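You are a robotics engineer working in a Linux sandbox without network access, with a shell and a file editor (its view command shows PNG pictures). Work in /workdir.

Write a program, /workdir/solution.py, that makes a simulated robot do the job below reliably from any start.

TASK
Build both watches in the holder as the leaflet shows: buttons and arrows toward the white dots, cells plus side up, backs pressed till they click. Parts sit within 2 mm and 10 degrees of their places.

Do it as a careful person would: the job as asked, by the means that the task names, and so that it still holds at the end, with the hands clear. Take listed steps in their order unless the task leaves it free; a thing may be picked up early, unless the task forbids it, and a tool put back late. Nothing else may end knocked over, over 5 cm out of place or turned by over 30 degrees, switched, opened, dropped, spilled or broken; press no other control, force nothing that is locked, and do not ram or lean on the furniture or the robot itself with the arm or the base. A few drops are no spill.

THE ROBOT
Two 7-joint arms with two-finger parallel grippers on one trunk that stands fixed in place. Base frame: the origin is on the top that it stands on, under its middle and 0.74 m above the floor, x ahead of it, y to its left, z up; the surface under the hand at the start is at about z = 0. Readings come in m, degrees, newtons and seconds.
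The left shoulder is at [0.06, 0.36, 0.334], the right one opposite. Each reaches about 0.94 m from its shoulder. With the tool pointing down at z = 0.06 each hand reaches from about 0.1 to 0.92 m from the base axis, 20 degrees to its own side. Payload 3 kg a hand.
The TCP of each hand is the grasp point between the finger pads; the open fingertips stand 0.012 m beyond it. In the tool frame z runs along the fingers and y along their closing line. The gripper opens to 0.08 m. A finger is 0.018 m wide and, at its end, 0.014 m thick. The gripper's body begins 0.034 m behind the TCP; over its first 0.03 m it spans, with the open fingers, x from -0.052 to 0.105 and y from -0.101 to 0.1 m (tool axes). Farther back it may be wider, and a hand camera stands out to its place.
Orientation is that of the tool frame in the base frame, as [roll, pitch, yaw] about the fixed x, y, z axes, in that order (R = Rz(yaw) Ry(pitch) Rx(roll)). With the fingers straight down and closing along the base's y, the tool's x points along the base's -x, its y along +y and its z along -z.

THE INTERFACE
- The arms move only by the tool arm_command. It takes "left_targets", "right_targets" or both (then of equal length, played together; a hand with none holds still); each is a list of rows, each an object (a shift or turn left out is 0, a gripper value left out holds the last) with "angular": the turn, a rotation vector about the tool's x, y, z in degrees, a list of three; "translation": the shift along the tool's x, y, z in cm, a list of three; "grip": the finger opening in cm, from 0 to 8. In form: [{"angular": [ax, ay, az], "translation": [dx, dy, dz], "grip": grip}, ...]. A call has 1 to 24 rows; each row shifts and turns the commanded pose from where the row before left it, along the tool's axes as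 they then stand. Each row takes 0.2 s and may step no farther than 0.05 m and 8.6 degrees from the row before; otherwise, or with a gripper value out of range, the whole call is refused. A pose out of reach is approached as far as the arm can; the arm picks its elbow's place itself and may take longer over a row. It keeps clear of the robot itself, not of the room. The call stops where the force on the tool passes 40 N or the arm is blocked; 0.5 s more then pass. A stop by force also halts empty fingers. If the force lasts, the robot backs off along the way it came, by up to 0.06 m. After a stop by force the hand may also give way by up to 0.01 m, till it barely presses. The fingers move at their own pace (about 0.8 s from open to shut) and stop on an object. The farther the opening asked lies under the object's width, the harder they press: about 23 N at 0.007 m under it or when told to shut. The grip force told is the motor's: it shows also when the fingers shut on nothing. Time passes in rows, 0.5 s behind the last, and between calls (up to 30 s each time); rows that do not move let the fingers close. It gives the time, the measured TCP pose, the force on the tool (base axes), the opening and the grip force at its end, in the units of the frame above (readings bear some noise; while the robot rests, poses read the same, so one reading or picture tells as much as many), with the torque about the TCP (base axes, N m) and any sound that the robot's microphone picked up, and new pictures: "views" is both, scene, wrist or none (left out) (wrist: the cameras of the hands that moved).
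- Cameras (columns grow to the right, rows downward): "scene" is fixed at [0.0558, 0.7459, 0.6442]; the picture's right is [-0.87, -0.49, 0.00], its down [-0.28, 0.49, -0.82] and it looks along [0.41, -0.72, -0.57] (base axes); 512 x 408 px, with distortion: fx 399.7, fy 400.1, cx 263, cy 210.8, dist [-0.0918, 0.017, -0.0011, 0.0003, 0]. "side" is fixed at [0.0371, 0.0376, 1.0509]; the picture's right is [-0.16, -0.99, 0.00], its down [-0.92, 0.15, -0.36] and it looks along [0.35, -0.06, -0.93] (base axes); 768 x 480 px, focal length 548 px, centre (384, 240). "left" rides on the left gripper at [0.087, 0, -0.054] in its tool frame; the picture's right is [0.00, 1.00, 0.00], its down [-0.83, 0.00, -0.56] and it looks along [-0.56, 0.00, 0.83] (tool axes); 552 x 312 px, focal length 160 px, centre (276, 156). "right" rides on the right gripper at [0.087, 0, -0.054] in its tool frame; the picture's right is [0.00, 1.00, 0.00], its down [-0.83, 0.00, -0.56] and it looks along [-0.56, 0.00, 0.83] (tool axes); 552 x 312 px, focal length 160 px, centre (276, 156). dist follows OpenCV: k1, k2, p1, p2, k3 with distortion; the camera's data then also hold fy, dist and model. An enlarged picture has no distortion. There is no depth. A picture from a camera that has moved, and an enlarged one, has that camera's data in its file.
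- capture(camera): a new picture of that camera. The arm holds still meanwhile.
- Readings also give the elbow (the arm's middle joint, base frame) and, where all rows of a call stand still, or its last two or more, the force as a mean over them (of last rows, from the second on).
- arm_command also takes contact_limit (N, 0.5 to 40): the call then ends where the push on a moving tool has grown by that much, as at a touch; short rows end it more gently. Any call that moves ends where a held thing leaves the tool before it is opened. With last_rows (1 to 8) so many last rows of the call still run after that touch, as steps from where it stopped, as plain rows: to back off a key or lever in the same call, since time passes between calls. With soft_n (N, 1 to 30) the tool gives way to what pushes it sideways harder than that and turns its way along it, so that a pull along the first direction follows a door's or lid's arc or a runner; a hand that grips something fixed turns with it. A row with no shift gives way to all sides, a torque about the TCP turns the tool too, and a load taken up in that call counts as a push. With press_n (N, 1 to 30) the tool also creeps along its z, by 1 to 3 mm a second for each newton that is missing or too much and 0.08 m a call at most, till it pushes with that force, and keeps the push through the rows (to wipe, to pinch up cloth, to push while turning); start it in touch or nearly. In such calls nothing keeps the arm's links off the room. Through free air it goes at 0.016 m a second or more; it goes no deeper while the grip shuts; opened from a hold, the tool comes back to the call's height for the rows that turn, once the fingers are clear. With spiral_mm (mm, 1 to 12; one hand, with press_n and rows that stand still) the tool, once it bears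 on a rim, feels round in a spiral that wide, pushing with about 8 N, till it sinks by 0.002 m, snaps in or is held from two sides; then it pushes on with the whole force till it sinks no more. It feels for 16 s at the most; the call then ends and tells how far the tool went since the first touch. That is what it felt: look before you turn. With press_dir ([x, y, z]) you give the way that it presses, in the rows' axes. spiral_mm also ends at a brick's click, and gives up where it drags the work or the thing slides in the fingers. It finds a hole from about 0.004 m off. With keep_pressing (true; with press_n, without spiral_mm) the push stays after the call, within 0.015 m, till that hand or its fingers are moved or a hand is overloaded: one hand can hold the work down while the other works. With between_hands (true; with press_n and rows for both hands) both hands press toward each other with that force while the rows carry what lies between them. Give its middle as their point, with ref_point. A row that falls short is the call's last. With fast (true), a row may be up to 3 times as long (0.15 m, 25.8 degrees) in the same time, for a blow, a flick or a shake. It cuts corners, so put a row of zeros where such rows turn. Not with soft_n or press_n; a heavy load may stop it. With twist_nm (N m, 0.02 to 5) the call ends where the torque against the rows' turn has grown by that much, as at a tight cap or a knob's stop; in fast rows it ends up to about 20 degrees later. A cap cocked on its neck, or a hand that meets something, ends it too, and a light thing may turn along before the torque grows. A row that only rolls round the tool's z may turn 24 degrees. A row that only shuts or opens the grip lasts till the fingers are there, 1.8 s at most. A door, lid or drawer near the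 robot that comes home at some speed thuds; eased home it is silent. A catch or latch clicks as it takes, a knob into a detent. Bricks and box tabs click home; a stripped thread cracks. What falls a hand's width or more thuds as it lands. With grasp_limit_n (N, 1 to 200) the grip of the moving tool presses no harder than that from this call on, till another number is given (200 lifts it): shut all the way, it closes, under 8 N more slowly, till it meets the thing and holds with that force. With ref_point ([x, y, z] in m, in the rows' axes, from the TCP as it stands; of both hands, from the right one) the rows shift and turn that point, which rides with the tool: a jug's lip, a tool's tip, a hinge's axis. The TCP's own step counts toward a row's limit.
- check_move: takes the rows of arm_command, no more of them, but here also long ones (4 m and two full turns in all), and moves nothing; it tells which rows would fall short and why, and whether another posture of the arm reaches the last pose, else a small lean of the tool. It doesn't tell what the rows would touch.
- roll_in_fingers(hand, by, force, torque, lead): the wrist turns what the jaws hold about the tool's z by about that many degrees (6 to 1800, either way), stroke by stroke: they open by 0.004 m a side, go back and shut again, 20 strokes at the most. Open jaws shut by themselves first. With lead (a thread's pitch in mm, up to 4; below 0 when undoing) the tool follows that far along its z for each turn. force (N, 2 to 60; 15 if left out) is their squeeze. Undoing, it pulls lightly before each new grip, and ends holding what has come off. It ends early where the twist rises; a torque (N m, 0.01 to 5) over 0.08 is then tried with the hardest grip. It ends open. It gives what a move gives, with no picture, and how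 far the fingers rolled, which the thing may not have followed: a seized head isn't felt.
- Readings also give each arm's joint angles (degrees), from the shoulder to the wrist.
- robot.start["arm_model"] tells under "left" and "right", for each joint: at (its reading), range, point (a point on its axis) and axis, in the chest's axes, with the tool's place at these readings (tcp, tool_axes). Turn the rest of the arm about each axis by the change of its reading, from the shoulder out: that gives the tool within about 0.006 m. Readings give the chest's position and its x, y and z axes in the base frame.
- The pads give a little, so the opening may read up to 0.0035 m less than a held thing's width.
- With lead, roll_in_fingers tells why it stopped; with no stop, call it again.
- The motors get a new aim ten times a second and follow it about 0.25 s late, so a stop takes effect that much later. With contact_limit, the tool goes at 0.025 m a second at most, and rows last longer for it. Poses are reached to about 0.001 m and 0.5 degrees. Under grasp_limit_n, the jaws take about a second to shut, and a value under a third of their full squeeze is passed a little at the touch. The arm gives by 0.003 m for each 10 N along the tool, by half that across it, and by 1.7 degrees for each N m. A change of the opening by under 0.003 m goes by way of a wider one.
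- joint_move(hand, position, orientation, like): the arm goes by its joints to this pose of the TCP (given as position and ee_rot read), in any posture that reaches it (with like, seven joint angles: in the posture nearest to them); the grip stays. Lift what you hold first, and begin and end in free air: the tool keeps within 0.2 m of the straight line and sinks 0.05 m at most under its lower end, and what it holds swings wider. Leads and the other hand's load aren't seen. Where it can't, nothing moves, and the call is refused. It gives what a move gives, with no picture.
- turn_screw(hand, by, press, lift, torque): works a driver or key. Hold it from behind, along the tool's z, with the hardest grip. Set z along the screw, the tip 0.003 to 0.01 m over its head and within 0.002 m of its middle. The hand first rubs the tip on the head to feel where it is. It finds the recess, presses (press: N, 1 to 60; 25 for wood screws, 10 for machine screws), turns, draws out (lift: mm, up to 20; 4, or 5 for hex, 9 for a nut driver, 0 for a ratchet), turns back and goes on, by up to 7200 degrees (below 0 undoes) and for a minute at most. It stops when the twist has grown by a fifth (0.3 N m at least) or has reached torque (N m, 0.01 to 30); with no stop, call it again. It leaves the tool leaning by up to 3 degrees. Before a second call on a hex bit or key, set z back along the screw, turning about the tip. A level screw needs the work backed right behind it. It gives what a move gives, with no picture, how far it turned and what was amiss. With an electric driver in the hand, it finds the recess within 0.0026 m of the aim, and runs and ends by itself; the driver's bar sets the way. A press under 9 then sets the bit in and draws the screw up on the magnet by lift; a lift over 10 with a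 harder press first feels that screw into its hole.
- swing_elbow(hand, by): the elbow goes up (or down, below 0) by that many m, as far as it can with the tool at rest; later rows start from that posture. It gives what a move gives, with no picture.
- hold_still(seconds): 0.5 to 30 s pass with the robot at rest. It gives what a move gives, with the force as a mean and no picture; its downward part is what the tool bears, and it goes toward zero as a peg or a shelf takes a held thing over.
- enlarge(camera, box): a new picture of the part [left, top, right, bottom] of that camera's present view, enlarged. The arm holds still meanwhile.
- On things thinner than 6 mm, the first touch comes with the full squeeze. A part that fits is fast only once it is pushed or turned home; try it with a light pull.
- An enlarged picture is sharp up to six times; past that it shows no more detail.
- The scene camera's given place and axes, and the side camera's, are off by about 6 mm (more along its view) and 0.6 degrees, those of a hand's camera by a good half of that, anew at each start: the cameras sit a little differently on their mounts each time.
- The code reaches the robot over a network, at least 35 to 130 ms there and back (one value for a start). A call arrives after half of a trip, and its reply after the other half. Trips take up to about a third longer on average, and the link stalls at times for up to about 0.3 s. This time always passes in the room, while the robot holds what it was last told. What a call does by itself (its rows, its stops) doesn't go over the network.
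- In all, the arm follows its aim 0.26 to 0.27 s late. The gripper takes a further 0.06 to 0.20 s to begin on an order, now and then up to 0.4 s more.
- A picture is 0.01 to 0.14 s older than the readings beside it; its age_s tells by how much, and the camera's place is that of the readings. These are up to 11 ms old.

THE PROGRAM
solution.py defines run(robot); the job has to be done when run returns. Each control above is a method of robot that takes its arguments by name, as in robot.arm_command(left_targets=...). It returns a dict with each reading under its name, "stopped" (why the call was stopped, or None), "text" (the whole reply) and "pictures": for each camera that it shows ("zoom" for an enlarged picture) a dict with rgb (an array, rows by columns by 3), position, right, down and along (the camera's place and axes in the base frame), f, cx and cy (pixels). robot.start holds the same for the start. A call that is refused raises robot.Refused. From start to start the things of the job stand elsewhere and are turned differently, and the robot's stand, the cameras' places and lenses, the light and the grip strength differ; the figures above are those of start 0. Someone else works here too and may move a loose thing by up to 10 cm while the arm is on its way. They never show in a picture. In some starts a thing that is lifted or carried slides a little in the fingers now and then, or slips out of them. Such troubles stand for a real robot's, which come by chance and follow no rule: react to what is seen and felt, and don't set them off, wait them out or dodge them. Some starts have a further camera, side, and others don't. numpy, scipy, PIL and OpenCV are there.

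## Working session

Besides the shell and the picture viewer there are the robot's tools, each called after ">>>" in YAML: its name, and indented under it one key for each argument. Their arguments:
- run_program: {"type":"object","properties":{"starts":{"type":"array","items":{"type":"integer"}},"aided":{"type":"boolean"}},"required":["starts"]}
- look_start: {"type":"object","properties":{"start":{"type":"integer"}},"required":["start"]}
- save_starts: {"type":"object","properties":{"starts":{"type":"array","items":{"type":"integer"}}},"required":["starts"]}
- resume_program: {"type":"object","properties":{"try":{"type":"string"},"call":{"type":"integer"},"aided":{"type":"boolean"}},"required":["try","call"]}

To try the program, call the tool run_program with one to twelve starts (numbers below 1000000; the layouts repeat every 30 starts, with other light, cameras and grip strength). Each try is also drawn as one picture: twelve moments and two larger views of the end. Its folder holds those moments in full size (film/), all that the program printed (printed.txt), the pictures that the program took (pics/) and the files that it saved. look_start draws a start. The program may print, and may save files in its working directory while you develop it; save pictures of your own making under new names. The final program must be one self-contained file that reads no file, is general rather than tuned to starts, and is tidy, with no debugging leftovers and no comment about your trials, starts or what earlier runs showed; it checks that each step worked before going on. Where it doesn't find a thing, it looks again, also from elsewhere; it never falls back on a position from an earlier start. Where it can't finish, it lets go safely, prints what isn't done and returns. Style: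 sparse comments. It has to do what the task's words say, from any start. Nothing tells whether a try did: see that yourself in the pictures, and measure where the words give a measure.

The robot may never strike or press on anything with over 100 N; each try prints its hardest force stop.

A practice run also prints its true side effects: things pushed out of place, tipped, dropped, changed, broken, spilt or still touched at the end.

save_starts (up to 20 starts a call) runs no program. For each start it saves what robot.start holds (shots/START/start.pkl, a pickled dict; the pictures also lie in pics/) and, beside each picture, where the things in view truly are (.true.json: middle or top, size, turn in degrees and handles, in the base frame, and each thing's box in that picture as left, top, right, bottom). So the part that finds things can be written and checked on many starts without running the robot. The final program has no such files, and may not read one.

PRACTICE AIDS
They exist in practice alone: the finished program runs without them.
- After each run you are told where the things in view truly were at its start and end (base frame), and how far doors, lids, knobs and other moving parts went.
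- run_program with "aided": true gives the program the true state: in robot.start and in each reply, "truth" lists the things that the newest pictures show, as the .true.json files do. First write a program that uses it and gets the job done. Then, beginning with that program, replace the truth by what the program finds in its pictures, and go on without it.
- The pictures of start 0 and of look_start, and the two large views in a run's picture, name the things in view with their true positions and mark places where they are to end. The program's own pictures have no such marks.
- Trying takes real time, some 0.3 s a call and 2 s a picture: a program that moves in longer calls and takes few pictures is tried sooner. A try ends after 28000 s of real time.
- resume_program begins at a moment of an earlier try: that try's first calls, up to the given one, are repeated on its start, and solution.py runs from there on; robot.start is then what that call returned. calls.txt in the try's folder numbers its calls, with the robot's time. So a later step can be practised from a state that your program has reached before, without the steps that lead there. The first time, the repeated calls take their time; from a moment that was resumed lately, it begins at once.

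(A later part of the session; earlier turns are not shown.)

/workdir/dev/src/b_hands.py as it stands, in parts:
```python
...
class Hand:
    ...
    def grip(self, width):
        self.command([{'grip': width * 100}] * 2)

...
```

```bash
cd /workdir && cat dev/src/e_job.py
```

```text
# ---------------------------------------------------------------- the job

ORDER = (SHELL, BOARD, RING, CELL, BACK)
STATIONS = (0.32, -0.15), (0.32, 0.27)
FURTHER_STATIONS = (0.38, 0.06), (0.36, 0.5), (0.24, 0.06), (0.36, -0.42)
PITCH = 90 * MM  # from the teal place to the orange one
CLICKED = 12.7 * MM  # the back's foot above the pad


class Watch:
    """One of the holder's two places: the pose of its pad, or of the shell on it, and the parts built in."""

    def __init__(self, colour, side):
        self.colour, self.side, self.pose, self.parts, self.clicked = colour, side, None, [], False

    def seat(self, model):
        return self.pose.shifted(UP * SEAT[model])

    def screens(self):
        return [(model.solid, self.seat(model)) for model in self.parts]

    def resembles(self, thing):
        top = BACK if BACK in self.parts else SHELL if self.parts else PAD
        return (thing.model is top and thing.colour in (None, self.colour) and thing.pose.tilt < ASKEW
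                and abs(thing.pose.p[2] - PAD_HEIGHT - SEAT.get(top, 0)) < 7 * MM)

    def contains(self, thing):
        return norm((thing.pose.p - self.pose.p)[:2]) < 10 * MM and thing.model in (*self.parts, BOARD, RING, CELL)


def seated(model, offset):
    return (norm(offset.p[:2]) < 1.8 * MM and offset.tilt < 3.2 * DEG
            and -2 * MM < offset.p[2] - SEAT[model] < 1.1 * MM and (not model.keyed or abs(offset.yaw) < 7 * DEG))


class Job:
    def __init__(self, robot):
        self.hands = [Hand(robot, name) for name in ('left', 'right')]
        self.watches = [Watch('orange', 1), Watch('teal', -1)]
        self.planner, self.hand = Planner(), self.hands[0]
        self.loose, self.holder_seen, self.target = [], False, None

    # ---- getting about

    def travel(self, stance, then=None, **options):
        """Takes the working hand to a stance, unless that or the pose to follow is out of its reach."""
        shun = [watch.pose.p for watch in self.watches if self.hand.holds() and norm(watch.pose.p[:2] - stance[:2]) > 0.03]
        poses = route(self.hand, self.planner.table.leaflet if self.planner.table else level((0.4, 0, 0)), stance, shun)
        if then and not self.hand.can_reach([*poses, then]):
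            self.planner.barred.append((self.hand, then.p, *stance[3:]))
            return False
        self.hand.go(*poses, **options)
        self.hand.lean = stance[4]
        return True

    def park(self):
        if not self.hand.parked:
            self.travel(stances(self.hand.rest, 0, 0), grip=OPEN)
            self.hand.parked = True

    def use(self, hand):
        if hand is not self.hand:
            self.park()
            self.hand = hand

    def hover(self, watch, height, closing=np.zeros(3)):
        """Brings whichever hand suits over a watch, such that its fingertips can get down to this height."""
        p = watch.pose.p + UP * (height + TIP)
        for _ in range(12):
            _, hand, yaw, lean = self.planner.stand(self.hands, p, closing=closing)
            self.use(hand)
            if self.travel(stances((*p[:2], CRUISE), yaw, lean), down(p, yaw, lean), grip=0.07):
                return
        raise Trouble('no hand reaches the holder')

    def obstacles(self):
        return self.loose + [Thing(model, None, watch.pose) for watch in self.watches for model in [PAD, *watch.parts[:1]]]

    # ---- finding things

    def prepare(self):
        for self.hand in self.hands:
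            self.hand.go(down((*self.hand.pose.p[:2], self.hand.rest[2]), 0), down(self.hand.rest, 0), grip=OPEN)
            for yaw in (0, 25, -25, 50):
                self.hand.go(down(self.hand.rest, yaw * DEG * self.hand.side))
                if self.hand.calibrate():
                    break
            self.hand.parked = True

    def survey(self, dropped=None):
        """Looks the table over, from more places while something is missing; after a mishap, from above it first."""
        things, views = [], []
        here = [tuple(np.clip(self.hand.pose.p[:2] + (0.06, 0), (0.25, -0.4), (0.45, 0.45)))] if dropped else []
        first = here + sorted(STATIONS, key=lambda xy: abs(xy[1] - self.hand.pose.p[1]))
        for stations in (first, *zip(FURTHER_STATIONS)):
            for number, xy in enumerate(stations):
                if norm(xy - self.hand.shoulder[:2]) > 0.72 and not self.hand.holds():
                    self.use(next(hand for hand in self.hands if hand is not self.hand))
                stance = stances((*xy, 0.33), 0, 20 * DEG)

                def wanted(p):
                    away = norm(p[:2] - np.array(stations[number:]))
                    return away[0] < min(0.35, away.min() + 0.03) and norm(p[:2]) > 0.06
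                if self.travel(stance, stance_pose(stance)):
                    views.append(scan(self.hand, things, wanted, dropped))
            if views:
                self.planner.table = Table(views)
                self.take_stock([thing for thing in things if not self.planner.table.printed(thing.pose.p)])
                if not self.missing():
                    break
        if not self.holder_seen:
            raise Trouble('the holder is nowhere to be seen')

    def take_stock(self, things):
        """Tells the holder's two places from the loose parts."""
        axis = self.watches[0].pose.R[:, 0] if self.watches[0].pose else UP
        found = {watch: max(filter(watch.resembles, things), key=lambda thing: watch.side * thing.pose.p @ axis, default=None)
                 for watch in self.watches}
        self.holder_seen = all(found.values()) or any(thing and thing.model.keyed for thing in found.values())
        if self.holder_seen:
            for watch, other in (self.watches, self.watches[::-1]):
                pose = (found[watch] or found[other]).pose
                if not found[watch]:
                    pose = pose @ Pose((PITCH * watch.side, 0, 0))
                elif not found[watch].model.keyed:
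                    x, y, _ = (pose.p - found[other].pose.p) * watch.side
                    pose = level(pose.p, np.arctan2(y, x))
                watch.pose = level((*pose.p[:2], PAD_HEIGHT), pose.yaw)
            self.loose = [thing for thing in things
                          if thing.model is not PAD and not any(watch.contains(thing) for watch in self.watches)]

    def missing(self):
        known = [thing.model for thing in self.loose] + [model for watch in self.watches for model in watch.parts]
        known += [self.hand.load.model] if self.hand.holds() else []
        return [model for model in ORDER if known.count(model) < 2] + [PAD] * (not self.holder_seen)

    def see(self, part, span, search=hunt):
        """Updates a loose part's pose from where the hand stands."""
        shot = self.hand.snap(part.model.outline(part.pose, span + 5 * MM))
        shot.screens += [screen for watch in self.watches for screen in watch.screens()[:1]]
        pose, share = search(shot, part.model, part.pose, span, 1.6 * span)
        if share < 0.7:
            raise Trouble(f'the {part.model.name} is not where it was')
        part.pose = pose

    def see_load(self, watch=None, span=0.0):
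        """Updates the pose of what the hand holds, and of the watch that it is meant for, from one picture."""
        hand, load = self.hand, self.hand.load
        if not hand.holds():
            raise Trouble(f'the {load.model.name} has left the fingers')
        part = hand.pose @ load.pose
        base = SHELL if watch and watch.parts else PAD
        around = [base.outline(watch.pose, span + 4 * MM)] if watch else []
        shot = hand.snap(np.vstack([load.model.outline(part, 6 * MM), *around]))
        shot.screens += watch.screens() if watch else []
        part, share = follow(shot, load.model, part, 5 * MM, 5 * MM)
        if share < 0.6:
            raise Trouble(f'the {load.model.name} sits badly in the fingers')
        load.pose = hand.pose.inv() @ part
        if watch:
            shot.screens = [shot.screens[0], (load.model.solid, part), *watch.screens()[1:]]
            self.see_base(shot, watch, base, span)

    def see_base(self, shot, watch, base, span):
        slack = (max(span / 4, 0.4 * MM), 0.5 * DEG + 1.5 * DEG * (span > 2 * MM))
        pose, share = locate(shot, base, watch.pose, span, min(span, 2 * MM), slack=slack)
        if share > 0.6:
            watch.pose = pose
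        elif span > 2 * MM:
            raise Trouble('the holder is not where it was')

    def inspect(self, watch, model):
        """The pose of such a part in or on the watch, relative to its pad or shell; None if none is seen."""
        shot = self.hand.snap(PAD.outline(watch.pose, 12 * MM))
        fingers, below = shot.screens, watch.screens()[:ORDER.index(model)]
        shot.screens = fingers + below
        part, share = locate(shot, model, watch.seat(model), 3 * MM, 3 * MM, True, (MM, 3 * DEG))
        if share < 0.8:
            part, share = max((part, share), hunt(shot, model, watch.pose.shifted(UP * 12 * MM), 22 * MM, 14 * MM), key=lambda r: r[1])
        if share < 0.7:
            return None
        base = PAD if model in (SHELL, BACK) else SHELL
        shot.screens = fingers + [(model.solid, part)] + below[base is SHELL:]
        self.see_base(shot, watch, base, 3 * MM if seated(model, watch.pose.inv() @ part) else 2 * MM)
        return watch.pose.inv() @ part

    # ---- handling

    def fetch(self, part, watch):
        for _ in range(20):
            others = [thing for thing in self.obstacles() if thing is not part]
            _, hand, yaw, lean = self.planner.grip(self.hands, part, others, watch.pose)
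            self.use(hand)
            before, grasp = part.pose, grasp_pose(part.model, part.pose, yaw, lean)
            if self.travel(stances((*grasp.p[:2], CRUISE), yaw, lean), grasp, grip=2 * part.model.radius + 10 * MM):
                self.see(part, 13 * MM)
                change = abs(rotvec(part.pose.R @ before.R.T))
                if norm(change[:2]) < 5 * DEG and (change[2] < 8 * DEG or not part.model.keyed):
                    if self.pick(part, yaw, lean):
                        return
                    self.planner.barred += [(either, grasp.p, yaw + k * np.pi, leaning)
                                            for either in self.hands for k in range(-3, 4) for leaning in LEANS]
        raise Trouble(f'no grip on the {part.model.name} works')

    def pick(self, part, yaw, lean):
        hand, model = self.hand, part.model
        clearance = model.height - TIPS[model] + 4 * MM + 9 * MM * np.sin(part.pose.tilt)
        if hand.move(grasp_pose(model, part.pose, yaw, lean).shifted(UP * clearance), step=0.02, contact_limit=6):
            self.see(part, 2 * MM, follow)
            hand.lower(grasp_pose(model, part.pose, yaw, lean), 1.2 * MM, 0.6 * MM)
        if hand.pose.p[2] > grasp_pose(model, part.pose, yaw, lean).p[2] + MM:
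            hand.rise(CRUISE)
            return False
        hand.load = Thing(model, part.colour, hand.pose.inv() @ part.pose)
        self.loose.remove(part)
        hand.grip(0)
        hand.rise(CRUISE, step=0.015)
        self.see_load()
        return True

    def deliver(self, watch):
        """Takes the held part to its seat; False if this grip won't do for that."""
        hand, load = self.hand, self.hand.load
        for _ in range(6):
            part = Thing(load.model, load.colour, hand.pose @ load.pose)
            cost, yaw = np.ravel(self.planner.place_cost(hand, part, watch.pose, np.array([hand.yaw]), hand.lean))
            if cost > TOO_COSTLY or part.pose.tilt > ASKEW:
                break
            goal = self.release_pose(watch, yaw)
            if self.travel(stances((*goal.p[:2], CRUISE), yaw, hand.lean), goal, step=0.03):
                return self.put(watch, yaw)
        return False

    def release_pose(self, watch, yaw):
        """The tool's pose with the held part over its seat, as low as the fingers allow."""
        load, lean = self.hand.load, self.hand.lean
        if load.model.keyed:
            yaw += wrap(watch.pose.yaw - (down((0, 0, 0), yaw, lean) @ load.pose).yaw)
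        tool = down((0, 0, 0), yaw, lean)
        foot = tool(load.pose.p)
        height = SEAT[load.model] + 0.3 * MM
        if load.model is not SHELL:
            height = max(height, SHELL.height + 0.7 * MM + foot[2] + TIP + 9 * MM * abs(np.sin(lean)))
        return tool.shifted(watch.pose.p + UP * height - foot)

    def put(self, watch, yaw):
        hand, model = self.hand, self.hand.load.model
        self.see_load(watch, 7 * MM)
        if (hand.pose @ hand.load.pose).tilt > ASKEW:
            return False
        hand.go(self.release_pose(watch, yaw).shifted(UP * (11 if model is SHELL else 5) * MM), step=0.015, contact_limit=6)
        self.see_load(watch, 2 * MM)
        for attempt in range(5):
            hand.lower(self.release_pose(watch, yaw), 0.45 * MM, 0.6 * MM)
            self.see_load(watch, MM)
            goal = self.release_pose(watch, yaw)
            miss, twist = goal.p - hand.pose.p, norm(rotvec(goal.R.T @ hand.pose.R))
            if norm(miss[:2]) < (0.6 + 0.1 * attempt) * MM and miss[2] > -1.5 * MM and twist < 1.5 * DEG:
                return True
            hand.go(goal.shifted(UP * 4 * MM))
        return False

    def release(self):
        self.hand.grip(min(OPEN, max(self.hand.width, 2 * self.hand.load.model.radius) + 7 * MM))
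        self.hand.load = None
        self.hand.rise(CRUISE, step=0.015)

    def set_aside(self):
        """Lays the held part on the bare table, from where it can be taken anew."""
        hand, load = self.hand, self.hand.load
        spot = level(self.planner.free_spot(self.hands, self.obstacles(), self.target.pose.p))
        p = grasp_pose(load.model, spot).p
        for _ in range(12):
            _, _, yaw, lean = self.planner.stand([hand], p, [hand.lean])
            if self.travel(stances((*p[:2], CRUISE), yaw, lean), down(p, yaw, lean), step=0.03):
                break
        else:
            raise Trouble(f'there is no place to put the {load.model.name} down')
        hand.move(down(p - UP * 4 * MM, yaw, lean), step=5 * MM, contact_limit=3)
        part = hand.pose @ load.pose
        self.release()
        self.loose.append(Thing(load.model, load.colour, level((*part.p[:2], 0), part.yaw)))
        self.see(self.loose[-1], 8 * MM)

    def confirm(self, watch, model):
        """Checks on a part that should be in the watch, and sees to it if it lies badly; False if it isn't there."""
        for _ in range(6):
            offset = self.inspect(watch, model)
            if offset is None:
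                return False
            if seated(model, offset):
                watch.pose = watch.pose @ offset if model is SHELL else watch.pose
                watch.parts.append(model)
                return True
            if model in (SHELL, BACK) or norm(offset.p[:2]) > 15 * MM or offset.p[2] + TIPS[model] > SHELL.height:
                self.loose.append(Thing(model, watch.colour if model is SHELL else None, watch.pose @ offset))
                return True
            if offset.p[2] + model.height + model.radius * np.sin(offset.tilt) > SHELL.height + 1.3 * MM:
                self.centre(watch, model, offset)
            else:
                self.tamp(watch, model, offset)
        raise Trouble(f'the {model.name} of the {watch.colour} watch does not settle')

    def reach_in(self, watch, height):
        """The tool's pose with the fingertips on the watch's axis, this high above the pad."""
        return down(watch.pose.p + UP * height, self.hand.yaw, self.hand.lean) @ Pose((0, 0, -TIP))

    def centre(self, watch, model, offset):
        """Closes the fingers just above the rim, to push in a part that has caught on an edge."""
        height = SHELL.height + 0.7 * MM
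        self.hover(watch, height, watch.pose.R @ unit(offset.p * (1, 1, 0)))
        self.inspect(watch, model)
        self.hand.lower(self.reach_in(watch, height + 9 * MM * abs(np.sin(self.hand.lean))), 0.5 * MM, 0.5 * MM)
        self.hand.grip(2 * model.radius)
        self.hand.grip(2 * model.radius + 12 * MM)
        self.hand.rise(CRUISE, step=0.015)

    def touch(self, watch, height):
        """Sets the shut fingertips on what lies in the watch, about this high above the pad."""
        self.hand.go(self.reach_in(watch, max(height, SHELL.height) + 12 * MM), step=0.015, grip=0)
        self.hand.lower(self.reach_in(watch, max(height, SHELL.height) + 3 * MM), 0.8 * MM, MM)
        self.hand.move(self.reach_in(watch, height - 4 * MM), step=1.5 * MM, contact_limit=3)

    def tamp(self, watch, model, offset):
        """Presses lightly on a part inside the shell and rocks it, turning it to its key if it has one."""
        self.hover(watch, SEAT[model] + model.height)
        offset = self.inspect(watch, model) or offset
        self.touch(watch, SEAT[model] + model.height)
        twist = np.clip(offset.yaw, -60 * DEG, 60 * DEG) if model.keyed else 0
        shift = watch.pose.R @ offset.p * (-1, -1, 0)
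        shift *= min(1, 2.5 * MM / (norm(shift) + 1e-9))
        start = self.hand.pose.shifted(shift)
        self.hand.move(*(start.spun(twist + rock * DEG) for rock in (0, 3, -3, 0)), step=MM, press_n=4)
        self.hand.rise(CRUISE, step=0.015)
        self.hand.grip(0.05)

    def press(self, watch):
        """Presses the back with the shut fingertips, harder step by step, till it clicks."""
        self.hover(watch, SEAT[BACK] + BACK.height)
        hand, clicks = self.hand, self.hand.clicks
        back = self.inspect(watch, BACK)
        if back is None or not seated(BACK, back):
            raise Trouble(f'the back of the {watch.colour} watch is not where it was')
        self.touch(watch, SEAT[BACK] + BACK.height)
        for force in (11, 15, 20, 26):
            hand.command([STILL] * 6, press_n=force, press_dir=(-UP @ hand.pose.R).tolist())
            if hand.clicks > clicks:
                break
        hand.rise(CRUISE, step=0.015)
        hand.grip(0.05)
        back = self.inspect(watch, BACK)
        watch.clicked = bool(back) and seated(BACK, back) and (hand.clicks > clicks or back.p[2] < CLICKED + 0.4 * MM)
        if not watch.clicked:
            raise Trouble(f'the back of the {watch.colour} watch has not clicked')

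    # ---- the leaflet's steps

    def waiting(self, model):
        return [watch for watch in self.watches if model not in watch.parts]

    def advance(self, model):
        """Takes one part of this kind a step nearer to its place."""
        if not self.hand.holds():
            pairs = [(part, watch) for part in self.loose for watch in self.waiting(model)
                     if part.model is model and part.colour in (None, watch.colour)]
            if not pairs:
                raise Trouble(f'a {model.name} is missing')
            part, self.target = min(pairs, key=lambda pair: norm(pair[0].pose.p - pair[1].pose.p))
            self.fetch(part, self.target)
        try:
            if not self.deliver(self.target):
                return self.set_aside()
        except Trouble:
            if not self.hand.load or self.hand.holds() or norm((self.hand.pose.p - self.target.pose.p)[:2]) > 0.025:
                raise
        self.release()
        if not self.confirm(self.target, model):
            raise Trouble(f'the {model.name} is not in the {self.target.colour} watch')

    def recover(self, model, again):
        """Finds out how things stand after a mishap."""
        self.hand.rise(CRUISE, step=0.015)
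        if not self.hand.holds():
            self.hand.load = None
            self.hand.grip(OPEN)
        self.survey(model)
        if self.hand.holds():
            if again:
                self.set_aside()
            return
        for watch in self.waiting(model):
            if model in self.missing():
                self.hover(watch, SHELL.height)
                self.confirm(watch, model)

    def step(self, model):
        """Builds one kind of part into both watches."""
        mishaps, unsure = 0, False
        for _ in range(24):
            try:
                unpressed = [watch for watch in self.watches if BACK in watch.parts and not watch.clicked]
                if unsure:
                    self.recover(model, mishaps > 1)
                    unsure = False
                elif unpressed and not self.hand.holds():
                    self.press(unpressed[0])
                elif self.waiting(model):
                    self.advance(model)
                else:
                    return
            except Trouble as trouble:
                mishaps, unsure = mishaps + 1, True
                if mishaps > 2:
                    raise
                print(f'Looking again: {trouble}.')
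        raise Trouble(f'a {model.name} cannot be built in')

    def withdraw(self):
        self.hand.rise(CRUISE, step=0.015)
        if self.hand.holds():
            self.set_aside()
        self.park()

    def undone(self):
        return [f'{model.name} of the {watch.colour} watch' for model in ORDER for watch in self.watches
                if model not in watch.parts or model is BACK and not watch.clicked]


def run(robot):
    job = Job(robot)
    try:
        job.prepare()
        job.survey()
        for model in ORDER:
            job.step(model)
    except (Trouble, robot.Refused) as trouble:
        print(f'Giving up: {trouble}.')
    try:
        job.withdraw()
    except (Trouble, robot.Refused) as trouble:
        print(f'The hand is not back at rest: {trouble}.')
    print(f'Not done: {", ".join(job.undone())}.' if job.undone() else 'Both watches are built.')
```

```bash
cd /workdir && cat dev/shim.py dev/build.py dev/ed.py dev/tr.sh dev/mv.py; cat dev/lv.py; cat dev/picks.py; cat dev/bias.py; ls dev dev/exp; ls runs | tail -30
```

```text
# ---- debug shim
import pickle as _pk, sys as _sys, time as _time, traceback as _tb
np.set_printoptions(precision=1, suppress=True, linewidth=200)
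LOG, _TR, _SPY = [], open('trace.txt', 'w'), []
def show(p): return 'None' if p is None else f'{p.p*1000} y{p.yaw/DEG:.1f} t{p.R[:2,2]/DEG}'
def _callers(k=2, n=4):
    f = _sys._getframe(k); names = []
    while f and len(names) < n:
        if f.f_code.co_name not in ('snap', 'go', 'wrapped', 'locate', '<genexpr>', 'command', 'call'): names.append(f.f_code.co_name)
        f = f.f_back
    return names
def note(*a): print(f'{_SPY[0].t:6.1f} c{_SPY[0].n}', *a, file=_TR, flush=True)
_enlarge = Hand.enlarge
def _logged_enlarge(self, box):
    shot = _enlarge(self, box); shot.index = len(LOG)
    LOG.append(dict(hand=self.name, jpg=cv2.imencode('.png', np.uint8(shot.rgb)[..., ::-1])[1], f=shot.f, centre=shot.centre, tool=(self.pose.p, self.pose.R),
                    mount=(self.mount.p, self.mount.R), width=self.width, by=_callers(), t=self.robot.t, call=self.robot.n, truth=self.robot.last.get('truth'), fits=[]))
    return shot
Hand.enlarge = _logged_enlarge
_depth = [0]
def _logged(f):
    def wrapped(shot, model, pose, *a, **k):
        _depth[0] += 1; t0 = _time.process_time()
        try: out, share = f(shot, model, pose, *a, **k)
        finally: _depth[0] -= 1
        if hasattr(shot, 'index') and not _depth[0]:
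            LOG[shot.index]['fits'].append((model.name.upper(), (pose.p, pose.R), (out.p, out.R), share))
            note(f'  #{shot.index}', '<'.join(_callers(2, 2)), model.name, show(out), f'{share:.2f}', 'moved', (out.p - pose.p) * 1000, *['HUNTED'] * (_time.process_time() - t0 > 2.5))
        return out, share
    return wrapped
locate, hunt, follow = map(_logged, (locate, hunt, follow))
_move = Hand.move
def _logged_move(self, *poses, **k):
    ok = _move(self, *poses, **k)
    note('  move', self.name[0], '<'.join(_callers(2, 2)), ok, self.pose.p * 1000, f'y{self.yaw/DEG:.0f} err', (self.pose.p - poses[-1].p) * 1000, 
         f'w{self.width*1000:.1f} F', self.force, *(['q', np.rint(self.joints / DEG).astype(int)] if _callers(2, 1) == ['travel'] else []))
    return ok
Hand.move = _logged_move
def _trace(cls, name, fmt):
    f = getattr(cls, name)
    def wrapped(self, *a, **k):
        r = f(self, *a, **k); note(name.upper(), fmt(self, r, *a)); return r
    setattr(cls, name, wrapped)
_trace(Planner, 'grip', lambda s, r, hands, part, *a: f'{part.model.name} {part.colour} {show(part.pose)} cost {r[0]:.1f} {r[1].name} yaw {r[2]/DEG:.0f} lean {r[3]/DEG:.0f}')
_trace(Job, 'inspect', lambda s, r, w, m: f'{w.colour} {m.name} {show(r)} seated {r and seated(m, r)}')
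_trace(Job, 'survey', lambda s, r, *a: f'missing {[m.name for m in s.missing()]} leaflet {show(s.planner.table.leaflet)} ' + ' '.join(f'{t.model.name}{np.rint(t.pose.p*1000).astype(int)}' for t in s.loose))
for _n in ('set_aside', 'centre', 'tamp'): _trace(Job, _n, lambda s, r, *a: '')
_trace(Hand, 'calibrate', lambda s, r: f'{s.name} {r} {s.mount.p*1000}')
class _Spy:
    def __init__(self, robot):
        self._r = robot; self.last = {}; self.n = 0; self.start = dict(robot.start); self.t = self.start.get('t', 0); _SPY.append(self)
        if 'left' not in self.start['pictures']:
            self.start['pictures'] = {n: dict(rgb=np.zeros((312, 552, 3)), f=160.5, cx=276., cy=156.) for n in ('left', 'right')}
    def __getattr__(self, k):
        a = getattr(self._r, k)
        if not callable(a) or k == 'Refused': return a
        def call(**kw):
            r = a(**kw); self.last = r; self.n += 1; self.t = r.get('t') or self.t
            if r.get('stopped'): note('STOPPED', r['stopped'])
            if r.get('heard'): note('HEARD', r['heard'])
            if 'short' in r['text']: note('SHORT', [l for l in r['text'].split('\n') if 'short' in l])
            if 'press_n' in kw: note('PRESS', kw['press_n'], [np.array(r[f'{h}_{q}']) * s for h in ('left', 'right') if h + '_targets' in kw for q, s in (('position', 1000), ('force', 1))])
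            return r
        return call
_print = print
def print(*a, **k):
    if 'file' not in k: note('PRINT', *a)
    _print(*a, **k)
_run = run
def run(robot):
    t0 = _time.time(); spy = _Spy(robot)
    try: _run(spy)
    finally:
        _pk.dump(LOG, open('log.pkl', 'wb'))
        print('sim', spy.t, 'real', round(_time.time() - t0), 'cpu', round(_time.process_time()), 'calls', spy.n, 'pictures', len(LOG))
"""python dev/build.py [final | exp/NAME.py]"""
import sys,glob
arg=sys.argv[1] if len(sys.argv)>1 else ''
src=''.join(open(f).read() for f in sorted(glob.glob('/workdir/dev/src/*.py')))
if arg!='final':
    if arg: src+='\n\n'+open('/workdir/dev/'+arg).read()
    src+='\n\n'+open('/workdir/dev/shim.py').read()
open('/workdir/solution.py','w').write(src)
compile(src,'solution.py','exec')
print('built',len(src.splitlines()),'lines')
def sub(fn, old, new, cnt=1):
    s=open(fn).read(); assert s.count(old)>=1, (fn, old[:70]); open(fn,'w').write(s.replace(old,new,cnt))
def between(fn, a, b, new):
    s=open(fn).read(); i=s.index(a); j=s.index(b,i+1) if b else len(s); open(fn,'w').write(s[:i]+new+s[j:])
A='dev/src/a_vision.py'; B='dev/src/b_hands.py'; C='dev/src/c_table.py'; D='dev/src/d_plan.py'; E='dev/src/e_job.py'
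#!/bin/bash
# tr.sh RUN before after [pattern]
grep -v -E '#[0-9]+ scan' runs/$1/trace.txt | grep -B$2 -A$3 -E "${4:-PRINT (Look|Giv)}" | sed -e 's/  */ /g; s/stopped in row/row/; s/; the commanded.*//; s/the force on the tool changed by as much as was asked/TOUCH/; s/ move / /; s/\[ /[/g' | cut -c1-${W:-140}
"""python dev/mv.py cols scale RUN:idx ... : overlays from several runs"""
import sys; sys.path.insert(0,'dev')
A=sys.argv[1:]; sys.argv=sys.argv[:1]
from lv import *
ims=[]; cache={}
for a in A[2:]:
    run,idx=a.split(':'); L=cache.setdefault(run,None) or cache.__setitem__(run,loadlog(run)) or cache[run]
    for i in idx.split(','):
        raw=i.endswith('r'); i=int(i.rstrip('r')); l=L[i]; last={f[0]:f for f in l['fits'] if f[0]}
        ims.append(overlay(shot_of(l),[] if raw else [(globals()[f[0]],Pose(*f[2])) for f in last.values()],float(A[1]),f"{run} {i} {l['hand'][0]} w{l['width']*1e3:.0f} {l['by'][:2]} "+' '.join(f'{f[3]:.2f}' for f in last.values())))
save(ims,int(A[0]))
"""python dev/lv.py RUN cols scale idx...  : overlays of logged pictures"""
exec(''.join(open(f).read() for f in sorted(__import__('glob').glob('/workdir/dev/src/*.py'))))
import sys,pickle,glob
np.set_printoptions(precision=2, suppress=True, linewidth=170)
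def show(p): return f'{p.p*1000} yaw {p.yaw/DEG:.2f} tilt {p.R[:2,2]/DEG}'
def loadlog(run): return pickle.load(open((glob.glob(f"/workdir/runs/{run}/log.pkl") or glob.glob(f"/workdir/runs/{run}*/log.pkl"))[0],"rb"))
def shot_of(l):
    rgb=cv2.imdecode(l['jpg'],1)[...,::-1]; T=Pose(*l['tool'])
    return Shot(dict(rgb=rgb,f=l['f'],cx=l['centre'][0]+.5,cy=l['centre'][1]+.5),T@Pose(*l['mount']),[(finger_solid(l['width']),T)])
def overlay(shot,items,k=2,text=''):
    im=cv2.resize(shot.rgb,None,fx=k,fy=k,interpolation=cv2.INTER_CUBIC if k>=1 else cv2.INTER_AREA).clip(0,255).astype(np.uint8)
    for model,pose in items:
        P,n=shot.edges(model,pose)
        for q in shot.project(pose(P)): cv2.circle(im,tuple(np.rint(((q+.5)*k-.5)*16).astype(int)),12,(255,0,255),-1,cv2.LINE_AA,4)
    cv2.putText(im,text,(4,16),0,.5,(255,255,0),1,cv2.LINE_AA)
    return im
def save(ims,n,fn='/workdir/view/a.png'):
    ims=[np.uint8(np.clip(i,0,255)) for i in ims]
    while len(ims)%n: ims.append(np.zeros_like(ims[0]))
    cv2.imwrite(fn,np.vstack([np.hstack(ims[i:i+n]) for i in range(0,len(ims),n)])[...,::-1])
if __name__=='__main__' and len(sys.argv)>3:
    L=loadlog(sys.argv[1]); idx=[]
    for a in sys.argv[4:]: idx+=list(range(int(a.split('-')[0]),int(a.split('-')[-1])+1))
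    ims=[]
    for i in idx:
        if i>=len(L): break
        l=L[i]; last={f[0]:f for f in l['fits'] if f[0]}
        ims.append(overlay(shot_of(l),[(globals()[f[0]],Pose(*f[2])) for f in last.values()],float(sys.argv[3]),f"{i} {l['hand'][0]} t{l['t']} {[b for b in l['by'] if b not in('look',)][:2]} "+' '.join(f'{f[3]:.2f}' for f in last.values())))
    save(ims,int(sys.argv[2]))
import re,glob,sys
name=sys.argv[1]
for run in sorted(sum((glob.glob(f'runs/{r}*') for r in sys.argv[2:]),[])):
    L=open(run+'/trace.txt').read().split('\n')
    for i,l in enumerate(L):
        m=re.search(r'#(\d+) see<pick '+name+r' \[(.*?)\] y(\S+) t\[(.*?)\]',l)
        if not m: continue
        p=[float(x) for x in m[2].split()]; out=''; z=None; ws=[]
        for k in L[i+1:i+45]:
            if 'GRIP' in k: break
            mm=re.search(r'move (.) (\S+) (\w+) \[(.*?)\] y(\S+) .* w(\S+) F',k)
            if mm and mm[2]=='lower<pick': z=float(mm[4].split()[2]); yaw=float(mm[5]); h=mm[1]
            elif mm and 'release' not in mm[2]: ws.append(mm[6])
            elif mm: ws.append('rel'+mm[6]); break
            ml=re.search(r'see_load<pick \w+ \[.*?\] y\S+ t\[(.*?)\] (\S+) moved \[(.*?)\]',k)
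            if ml: out+=f' tilt[{" ".join(ml[1].split())}] {ml[2]} mv[{" ".join(ml[3].split())}]'
            if 'PRINT' in k: out+=' !!'+k.split(':',1)[1][-32:]; break
        if z: print(run[5:],'#'+m[1],h,f'tips {z-12-p[2]:.1f} close {(yaw+90-float(m[3])+90)%180-90:.0f}',' '.join(list(dict.fromkeys(ws))[:5]),out)
import sys; sys.path.insert(0,'dev'); R=sys.argv[1:]; sys.argv=sys.argv[:1]
from lv import *
from collections import defaultdict
D=defaultdict(list); N=dict(SHELL='shell',BOARD='board',RING='ring',CELL='cell',BACK='cover',PAD='holder')
for run in sorted(sum((glob.glob(f'runs/{r}*') for r in R),[])):
    for l in loadlog(run[5:]):
        if not l['truth'] or l['by'][0]=='scan': continue
        T=Pose(*l['tool'])
        for name,_,out,share in l['fits']:
            if name not in N or share<.8: continue
            q=Pose(*out); c=[t for t in l['truth'] if t['name'].endswith(N[name])]
            if not c or q.tilt>3*DEG: continue
            t=min(c,key=lambda t:norm(np.array(t['centre'])-q.p)); Q=level(t['centre'],t['yaw']*DEG)
            Q=Q@Pose(({'SHELL':-1.3e-3,'BOARD':1.15e-3,'PAD':.045*np.sign((Q.inv()(q.p))[0])}.get(name,0),0,0))
            e=(q.p-Q.p); held=l['by'][0]=='see_load' and q.p[2]>.0195
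            if not held and name!='PAD':
                lv={'SHELL':(0,4,18),'BOARD':(0,12,20),'RING':(0,12,24),'CELL':(0,12,24),'BACK':(0,12,30.7,31.7)}[name]
                e[2]=q.p[2]-min(lv,key=lambda v:abs(v-t['centre'][2]*1e3+globals()[name].height*500))*1e-3
            elif name=='PAD': e[2]=q.p[2]-.018
            else: e[2]+=globals()[name].height/2
            if norm(e)>.004: continue
            e=e@T.R*[1,1,-1]*1e3
            D[name,'held' if held else ('hi' if T.p[2]>.065 else 'lo')+' '+('in' if q.p[2]>.016 else 'rail' if q.p[2]>.008 else 'table')].append(e)
for k,v in sorted(D.items()): print(k,len(v),np.mean(v,0),'sd',np.std(v,0))
dev:
base.py
bias.py
build.py
cal1.py
cal2.py
cal3.py
cal4.py
cal5.py
cal6.py
dv.py
ed.py
exp
grid.py
layouts.py
lv.py
meas.py
meas2.py
meas3.py
meas4.py
mount3.pkl
mv.py
picks.py
reach.py
s1.py
s2.py
s3.py
shim.py
src
survey.py
t1.py
t10.py
t2.py
t3.py
t4.py
t5.py
t6.py
t7.py
t8.py
t9.py
tr.sh
truth.py
tune.py
zs.py

dev/exp:
e1.py
e2.py
e3.py
e4.py
e6.py
012_start0
012_start1
012_start10
012_start13
012_start14
012_start2
012_start20
012_start22
012_start26
012_start27
012_start7
012_start9
013_start3
014_start0
014_start4
014_start5
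015_start1
015_start13
015_start2
015_start3
015_start6
015_start7
015_start8
015_start9
016_start13
016_start2
016_start3
016_start6
016_start8
016_start9
```

```bash
cd /workdir
python dev/mv.py 3 0.8 015_start3:0r 2>&1 | tail -1; grep -n "see<pick board" runs/015_start3/trace.txt | head; ls runs/015_start13 runs/015_start13/film; cat runs/015_start13/printed.txt
```

```text
75: 107.6 c82   #39 see<pick board [ 404.8 -150.8   13.4] y-64.8 t[-0.3 -0. ] 0.96 moved [-0.5  0.3  0.2]
runs/015_start13:
calls.txt
film
film.png
log.pkl
pics
printed.txt
solution.py
trace.txt

runs/015_start13/film:
00_0s.png
01_31s.png
02_56s.png
03_86s.png
04_110s.png
05_141s.png
06_182s.png
07_235s.png
08_294s.png
09_365s.png
10_451s.png
11_554s.png
Looking again: the board has left the fingers.
Looking again: the cell is not where it was.
Looking again: the cell is not where it was.
Giving up: the cell is not where it was.
Not done: cell of the teal watch, back of the orange watch, back of the teal watch.
sim 553.8 real 710 cpu 74 calls 455 pictures 179
```

View /workdir/start0/pics/000_side.png

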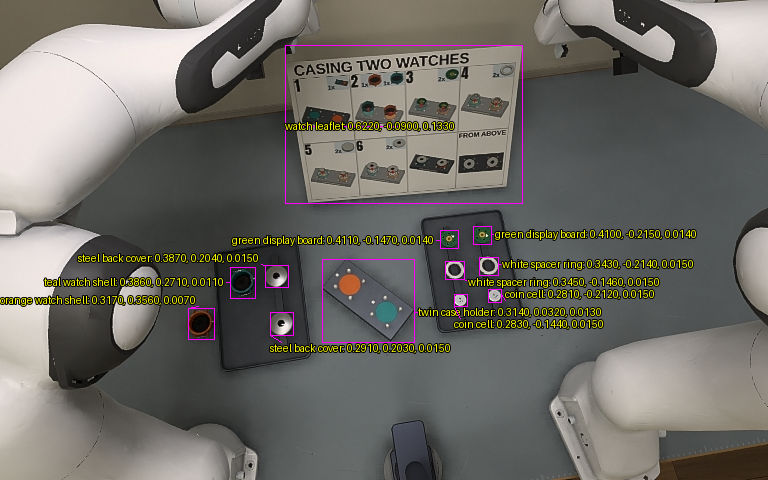

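```bash
cd /workdir && W=150 dev/tr.sh 015_start13 8 2 "PRINT.*cell" | head -60
```

```text
 497.7 c387 #132 hunt<see cell [371.4 111.4 1.6] y-0.2 t[3.2 2.3] 0.03 moved [1.4 3.2 -4.1]
 497.7 c387 #132 hunt<see cell [372.5 112.1 1.5] y-0.1 t[-2.9 -0.8] 0.03 moved [2.5 3.9 -4.1]
 497.7 c387 #132 hunt<see cell [370. 108.1 5.7] y-0.1 t[-0.4 -0.3] 0.02 moved [-0. -0. 0.1]
 497.7 c387 #132 hunt<see cell [373.4 110.5 -0.6] y-0.1 t[3.1 1. ] 0.00 moved [3.4 2.3 -6.3]
 497.7 c387 #132 hunt<see cell [367.9 107.7 9.8] y-0.1 t[-2.6 -3.4] 0.02 moved [-2.1 -0.5 4.1]
 497.7 c387 #132 hunt<see cell [372.2 112. 1.6] y-0.1 t[0.3 -3.5] 0.05 moved [2.2 3.8 -4.1]
 497.7 c387 #132 hunt<see cell [365.4 106.8 11.8] y0.0 t[3.6 -3.4] 0.00 moved [-4.6 -1.4 6.2]
 497.7 c387 #132 hunt<see cell [372.1 111.9 1.6] y-0.0 t[1.2 -3.4] 0.02 moved [-0.1 -0.1 -0. ]
 497.7 c387 PRINT Looking again: the cell is not where it was.
 500.8 c388 r rise<recover True [354.4 98.7 77.8] y30 err [0.1 0. 0. ] w34.5 F [0.8 -0.1 0. ]
 504.9 c391 r travel<survey True [414.1 97.8 331.1] y0 err [0.1 -1.2 1.1] w80.0 F [0.4 0.1 -0.6] q [22 15 29 100 8 80 48]
--
 522.7 c422 #157 hunt<see cell [335. 189.1 30. ] y-0.7 t[-10.9 -20.6] 0.43 moved [-0.1 -0. -0.1]
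 522.7 c422 #157 hunt<see cell [337.2 192.2 26.7] y-1.2 t[-15.7 -22.6] 0.43 moved [2.2 3.1 -3.4]
 522.7 c422 #157 hunt<see cell [335.1 189.2 29.9] y-1.2 t[-13.1 -21.3] 0.45 moved [0.1 0.2 -0.3]
 522.7 c422 #157 hunt<see cell [336.3 190.9 28.2] y-1.6 t[-11.4 -22.4] 0.40 moved [1.3 1.9 -2. ]
 522.7 c422 #157 hunt<see cell [338.6 194.1 24.8] y-2.1 t[-15.7 -24.2] 0.45 moved [3.6 5. -5.4]
 522.7 c422 #157 hunt<see cell [337.4 192.4 26.5] y-2.4 t[-14.2 -23. ] 0.48 moved [2.4 3.4 -3.6]
 522.7 c422 #157 hunt<see cell [337.3 192.3 26.6] y-2.9 t[-12.8 -23.3] 0.46 moved [2.2 3.3 -3.5]
 522.7 c422 #157 hunt<see cell [337.1 192.1 26.8] y0.5 t[-13.2 -22.6] 0.46 moved [-0. 0.1 -0. ]
 522.7 c422 PRINT Looking again: the cell is not where it was.
 525.2 c423 r rise<recover True [322.4 170.6 76.9] y65 err [0.1 -0.1 -0.1] w34.8 F [-0.5 0. -0.4]
 530.0 c426 r travel<survey True [382.5 169.9 329.7] y0 err [0.1 -0.7 -0.3] w79.5 F [0.1 0. -0.9] q [33 22 25 91 8 80 54]
--
 545.6 c453 #178 hunt<see cell [336.5 198.8 -6. ] y-5.1 t[13.4 35.3] 0.49 moved [1.8 3.5 -6.7]
 545.6 c453 #178 hunt<see cell [338.3 199.4 -6.3] y-4.3 t[8.5 33.9] 0.61 moved [3.7 4.1 -6.9]
 545.6 c453 #178 hunt<see cell [337.7 199.3 -6. ] y-3.6 t[9.6 33.7] 0.58 moved [3. 4. -6.6]
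 545.6 c453 #178 hunt<see cell [335.7 198. -3.9] y-3.7 t[12.2 34.3] 0.53 moved [1. 2.7 -4.5]
 545.6 c453 #178 hunt<see cell [337.9 200.1 -6.1] y-3.8 t[8.5 31.3] 0.54 moved [3.2 4.8 -6.7]
 545.6 c453 #178 hunt<see cell [337.1 199.9 -6.1] y-3.5 t[10.3 32.4] 0.58 moved [2.5 4.5 -6.7]
 545.6 c453 #178 hunt<see cell [337.8 198.7 -3.4] y-3.6 t[13. 32.2] 0.51 moved [3.1 3.4 -4.1]
 545.6 c453 #178 hunt<see cell [338.4 199.6 -6.6] y-4.3 t[8.5 33.9] 0.61 moved [0.1 0.2 -0.3]
 545.6 c453 PRINT Giving up: the cell is not where it was.
 548.4 c454 r rise<withdraw True [323.9 188.2 78.7] y60 err [0. -0.1 0. ] w34.7 F [-0.2 0.5 -0.4]
 553.8 c455 r travel<park True [358.8 -566.4 324.9] y1 err [3.8 -0.4 -5.1] w79.7 F [0.6 0.5 0.4] q [-16 -34 -17 151 -10 62 -26]
 553.8 c455 PRINT Not done: cell of the teal watch, back of the orange watch, back of the teal watch.
 553.8 c455 PRINT sim 553.8 real 710 cpu 74 calls 455 pictures 179
```

```bash
cd /workdir && W=150 dev/tr.sh 015_start6 7 3 | head -70; echo ======; W=150 dev/tr.sh 015_start1 7 3 "PRINT.*shell"
```

```text
 183.0 c139 #54 see_base<see_load shell [323. 95.4 17.9] y176.1 t[0.3 0. ] 0.89 moved [-1.7 1. -0.3]
 184.1 c140 STOPPED row 1 (right hand): the held thing left the tool
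 184.1 c140 r put<deliver False [326.1 95.8 74.9] y-28 err [3. 0.4 25.3] w0.2 F [-0.6 0.5 -1. ]
 186.6 c142 r rise<release True [326.1 95.7 74.7] y-28 err [0.1 -0.1 -0.3] w44.0 F [-0.3 0.3 0.8]
 186.6 c143 #55 inspect<confirm board [323. 94.9 22.4] y62.1 t[0.6 -1.6] 0.25 moved [-0. -0.5 2.5]
 186.6 c143 #55 inspect<confirm board [321.9 96.1 25.1] y80.9 t[5.4 -3.4] 0.40 moved [-1.1 0.7 -4.9] HUNTED
 186.6 c143 INSPECT orange board None seated None
 186.6 c143 PRINT Looking again: the board is not in the orange watch.
 194.9 c144 r rise<recover True [326.1 95.8 74.7] y-28 err [0. 0.1 -0.3] w44.0 F [-0.1 -0.3 0.3]
 198.8 c147 r travel<survey True [386. 97.1 329.6] y-0 err [0. 1.3 -0.4] w79.9 F [-0.8 0.1 0.2] q [98 16 -54 104 27 83 37]
 206.0 c157 r travel<survey True [320. 271.3 330. ] y-0 err [0. 1.3 0. ] w79.9 F [0.4 0.2 0.1] q [91 38 -42 72 40 92 49]
--
 498.4 c418 #139 inspect<confirm back [412.9 87.6 31.9] y178.6 t[0.3 0.2] 0.97 moved [-0.4 0. 0.7]
 498.4 c418 #139 see_base<inspect pad [413.1 89.3 19.1] y178.2 t[-0. 0.4] 0.65 moved [-0.2 1.7 1.5]
 498.4 c418 INSPECT teal back [0.1 1.8 12.9] y0.4 t[-0.3 0.2] seated True
 500.3 c420 l travel<hover True [414.4 89. 75.3] y-20 err [1.3 -0.3 0.3] w70.4 F [0.5 -0.5 -0.2] q [-68 -41 114 142 66 40 -28]
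 500.3 c421 #140 inspect<press back [413.4 87.4 31.7] y178.2 t[0.2 0.2] 0.98 moved [0.2 -1.8 -1.1]
 500.3 c421 #140 see_base<inspect pad [412.9 89.4 20. ] y178.1 t[0. 0.4] 0.54 moved [-0.2 0.1 0.9]
 500.3 c421 INSPECT teal back [-0.3 1.9 12.6] y0.0 t[-0.2 0.2] seated False
 500.3 c421 PRINT Looking again: the back of the teal watch is not where it was.
 501.6 c422 l rise<recover True [414.4 89. 75.3] y-20 err [0. 0. 0.] w70.4 F [1.1 -0.1 -0.3]
 505.4 c425 l travel<survey True [449.9 92.9 329.9] y0 err [-0.1 3.1 -0.1] w80.2 F [0.1 1. -0.2] q [-62 -32 80 117 36 92 5]
 508.5 c433 l travel<survey True [319. 268.4 329.2] y0 err [-1. -1.6 -0.8] w80.2 F [0.5 -1.4 0.8] q [-38 -53 44 149 30 97 -16]
 515.4 c442 l travel<survey True [319.6 -150.5 329.1] y-0 err [-0.4 -0.5 -0.9] w80.2 F [0.3 0.6 -0.5] q [21 13 40 105 9 75 58]
 519.8 c452 l travel<survey True [380.6 61.9 329.4] y0 err [0.6 1.9 -0.6] w80.2 F [-0.1 0.1 -0.7] q [8 -11 29 128 17 79 29]
 525.1 c458 l travel<survey True [359.1 498.9 329.3] y-0 err [-0.9 -1.1 -0.7] w80.2 F [0.8 0.7 0.1] q [-15 -27 -5 144 -9 82 -17]
 530.1 c464 l travel<survey True [241.1 61.4 330.6] y0 err [1.1 1.4 0.6] w80.2 F [-0.1 0.7 0.1] q [10 -34 36 144 32 84 29]
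 536.2 c472 l travel<park True [355.5 564.6 329.5] y-0 err [0.5 -1.4 -0.5] w80.2 F [0.8 0.2 -1.2] q [-20 -35 -14 151 -8 63 -28]
 538.0 c474 r travel<survey True [361.2 -421.7 330.9] y-0 err [1.2 -1.7 0.9] w80.0 F [0.9 0.2 0. ] q [113 48 -131 145 23 90 -38]
 538.0 c478 PRINT Looking again: the holder is nowhere to be seen.
 541.2 c479 r rise<recover True [361.2 -421.8 330.9] y-0 err [0. -0.1 0. ] w80.0 F [-0.8 -0.1 -0.7]
 543.6 c482 r travel<survey True [419.4 -399. 329.9] y-0 err [-1.8 1. -0.1] w80.0 F [0.3 0. 0.3] q [108 40 -122 136 24 89 -32]
 547.1 c488 r travel<survey True [319.6 -147.7 330.4] y-0 err [-0.4 2.3 0.4] w80.0 F [0.2 0.1 -0.4] q [137 61 -122 139 45 106 -9]
======
 179.9 c147 #54 hunt<see shell [282.2 180.9 -0.3] y42.7 t[-0.2 -0. ] 0.98 moved [0.1 -0.1 -0.3]
 184.0 c148 r pick<fetch True [282.8 180.9 31.6] y30 err [0.6 -0. 1.9] w56.1 F [0.3 0.4 -0.1]
 184.0 c149 #55 see<pick shell [282. 180.8 -0.2] y42.9 t[-0.2 -0.1] 0.97 moved [-0.1 -0.1 0.1]
 186.2 c150 STOPPED row 6 (right hand): TOUCH
 186.2 c150 r lower<pick False [281.9 181.4 21.3] y30 err [-0.1 0.6 -1. ] w56.1 F [0.1 -0.1 0.6]
 190.1 c152 STOPPED row 6 (right hand): the held thing left the tool
 190.1 c152 r rise<pick False [281.7 182.3 76.2] y30 err [-0.4 0.9 1.2] w0.0 F [-0.1 0.2 -0.4]
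 190.1 c152 PRINT Looking again: the shell has left the fingers.
 191.3 c153 r rise<recover True [281.7 182.3 76.1] y30 err [0. 0. -0.1] w0.0 F [0.7 0.4 0.1]
 196.1 c156 r travel<survey True [339.5 183.1 330.5] y0 err [-2.2 0.8 0.5] w79.8 F [0.1 -0.4 0. ] q [42 18 18 94 12 79 56]
 201.8 c165 r travel<survey True [320.5 268.7 330.8] y0 err [0.5 -1.3 0.8] w79.8 F [0.5 -0.6 -0.1] q [49 32 19 75 8 83 64]
--
 218.1 c193 #86 hunt<see shell [274.9 187. 14. ] y-122.5 t[13.5 -1. ] 0.14 moved [2. -1.8 -1.8]
 218.1 c193 #86 hunt<see shell [272.2 186.6 16.7] y-121.4 t[15.7 -2.4] 0.13 moved [-0.6 -2.1 0.8]
 218.1 c193 #86 hunt<see shell [275.7 190.7 14. ] y-121.5 t[18.8 -2.3] 0.12 moved [2.9 1.9 -1.8]
 218.1 c193 #86 hunt<see shell [272.5 187.4 15.8] y-122.5 t[13.4 -4. ] 0.10 moved [-0.3 -1.4 -0. ]
 218.1 c193 #86 hunt<see shell [266.5 186.8 20.4] y-121.3 t[16.4 -5.7] 0.11 moved [-6.3 -1.9 4.5]
 218.1 c193 #86 hunt<see shell [267. 187. 21.] y-121.3 t[18.9 -5.4] 0.12 moved [-5.8 -1.7 5.1]
 218.1 c193 #86 hunt<see shell [274.6 187.3 14.3] y52.3 t[13.7 -0.1] 0.15 moved [-0.3 0.4 0.3]
 218.1 c193 PRINT Looking again: the shell is not where it was.
 228.9 c194 r rise<recover True [269. 197.3 75.8] y0 err [0. -0.1 -0.8] w56.1 F [0.6 -0.3 0. ]
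 233.2 c197 r travel<survey True [331.8 196. 324.9] y0 err [2.1 -0.8 -5.1] w79.9 F [-0.6 0.5 -0.3] q [35 21 28 93 8 78 60]
 238.5 c206 r travel<survey True [319.8 270.4 328.5] y0 err [-0.2 0.4 -1.5] w79.9 F [-0.1 0.3 -0.8] q [43 34 28 75 4 83 67]
```

```bash
cd /workdir && python dev/mv.py 3 0.9 015_start13:131,132r,157r,178r 015_start6:139,140 && grep -E "#13[01] " runs/015_start13/trace.txt | head -8; sed -n '/c38[0-7]/p' runs/015_start13/trace.txt | grep -v '#' | cut -c1-170
```

```text
 477.0 c371   #130 see_load<pick cell [ 234.8 -223.5   59.8] y0.0 t[0.1 0.8] 1.00 moved [ 0.6 -0.8  0. ]
 488.3 c383   #131 hunt<see cell [357.5  98.    3.4] y-0.1 t[0.2 0.2] 0.85 moved [-2.4 -0.9  3.4]
 485.1 c380 STOPPED stopped in row 15 (left hand): the force on the tool changed by as much as was asked; the commanded pose now lies on the row's line, as far along as t
 485.1 c380   move l set_aside<advance False [360.1  99.1  13.9] y15 err [ 0.1 -0.9  4.4] w22.6 F [-0.1 -0.2  0.3]
 488.3 c382   move l rise<release True [361.6  99.   74.5] y15 err [ 1.5 -0.1 -0.5] w31.4 F [ 0.1 -0.7  0.6]
 488.3 c383 SET_ASIDE 
 488.3 c383 GRIP cell None [357.5  98.    3.4] y-0.1 t[0.2 0.2] cost 0.2 right yaw 30 lean 0
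 492.7 c384   move l travel<park True [353.8 567.4 330.1] y0 err [-1.2  1.4  0.1] w80.1 F [1.  0.7 0.2] q [-18 -35 -16 151 -10  63 -26]
 497.7 c386   move r travel<fetch True [354.3  98.7  77.8] y30 err [-3.2  0.7  2.8] w34.5 F [-0.4  1.8  0. ] q [ 32  27  24 127 -22  29  42]
 497.7 c387 PRINT Looking again: the cell is not where it was.
```

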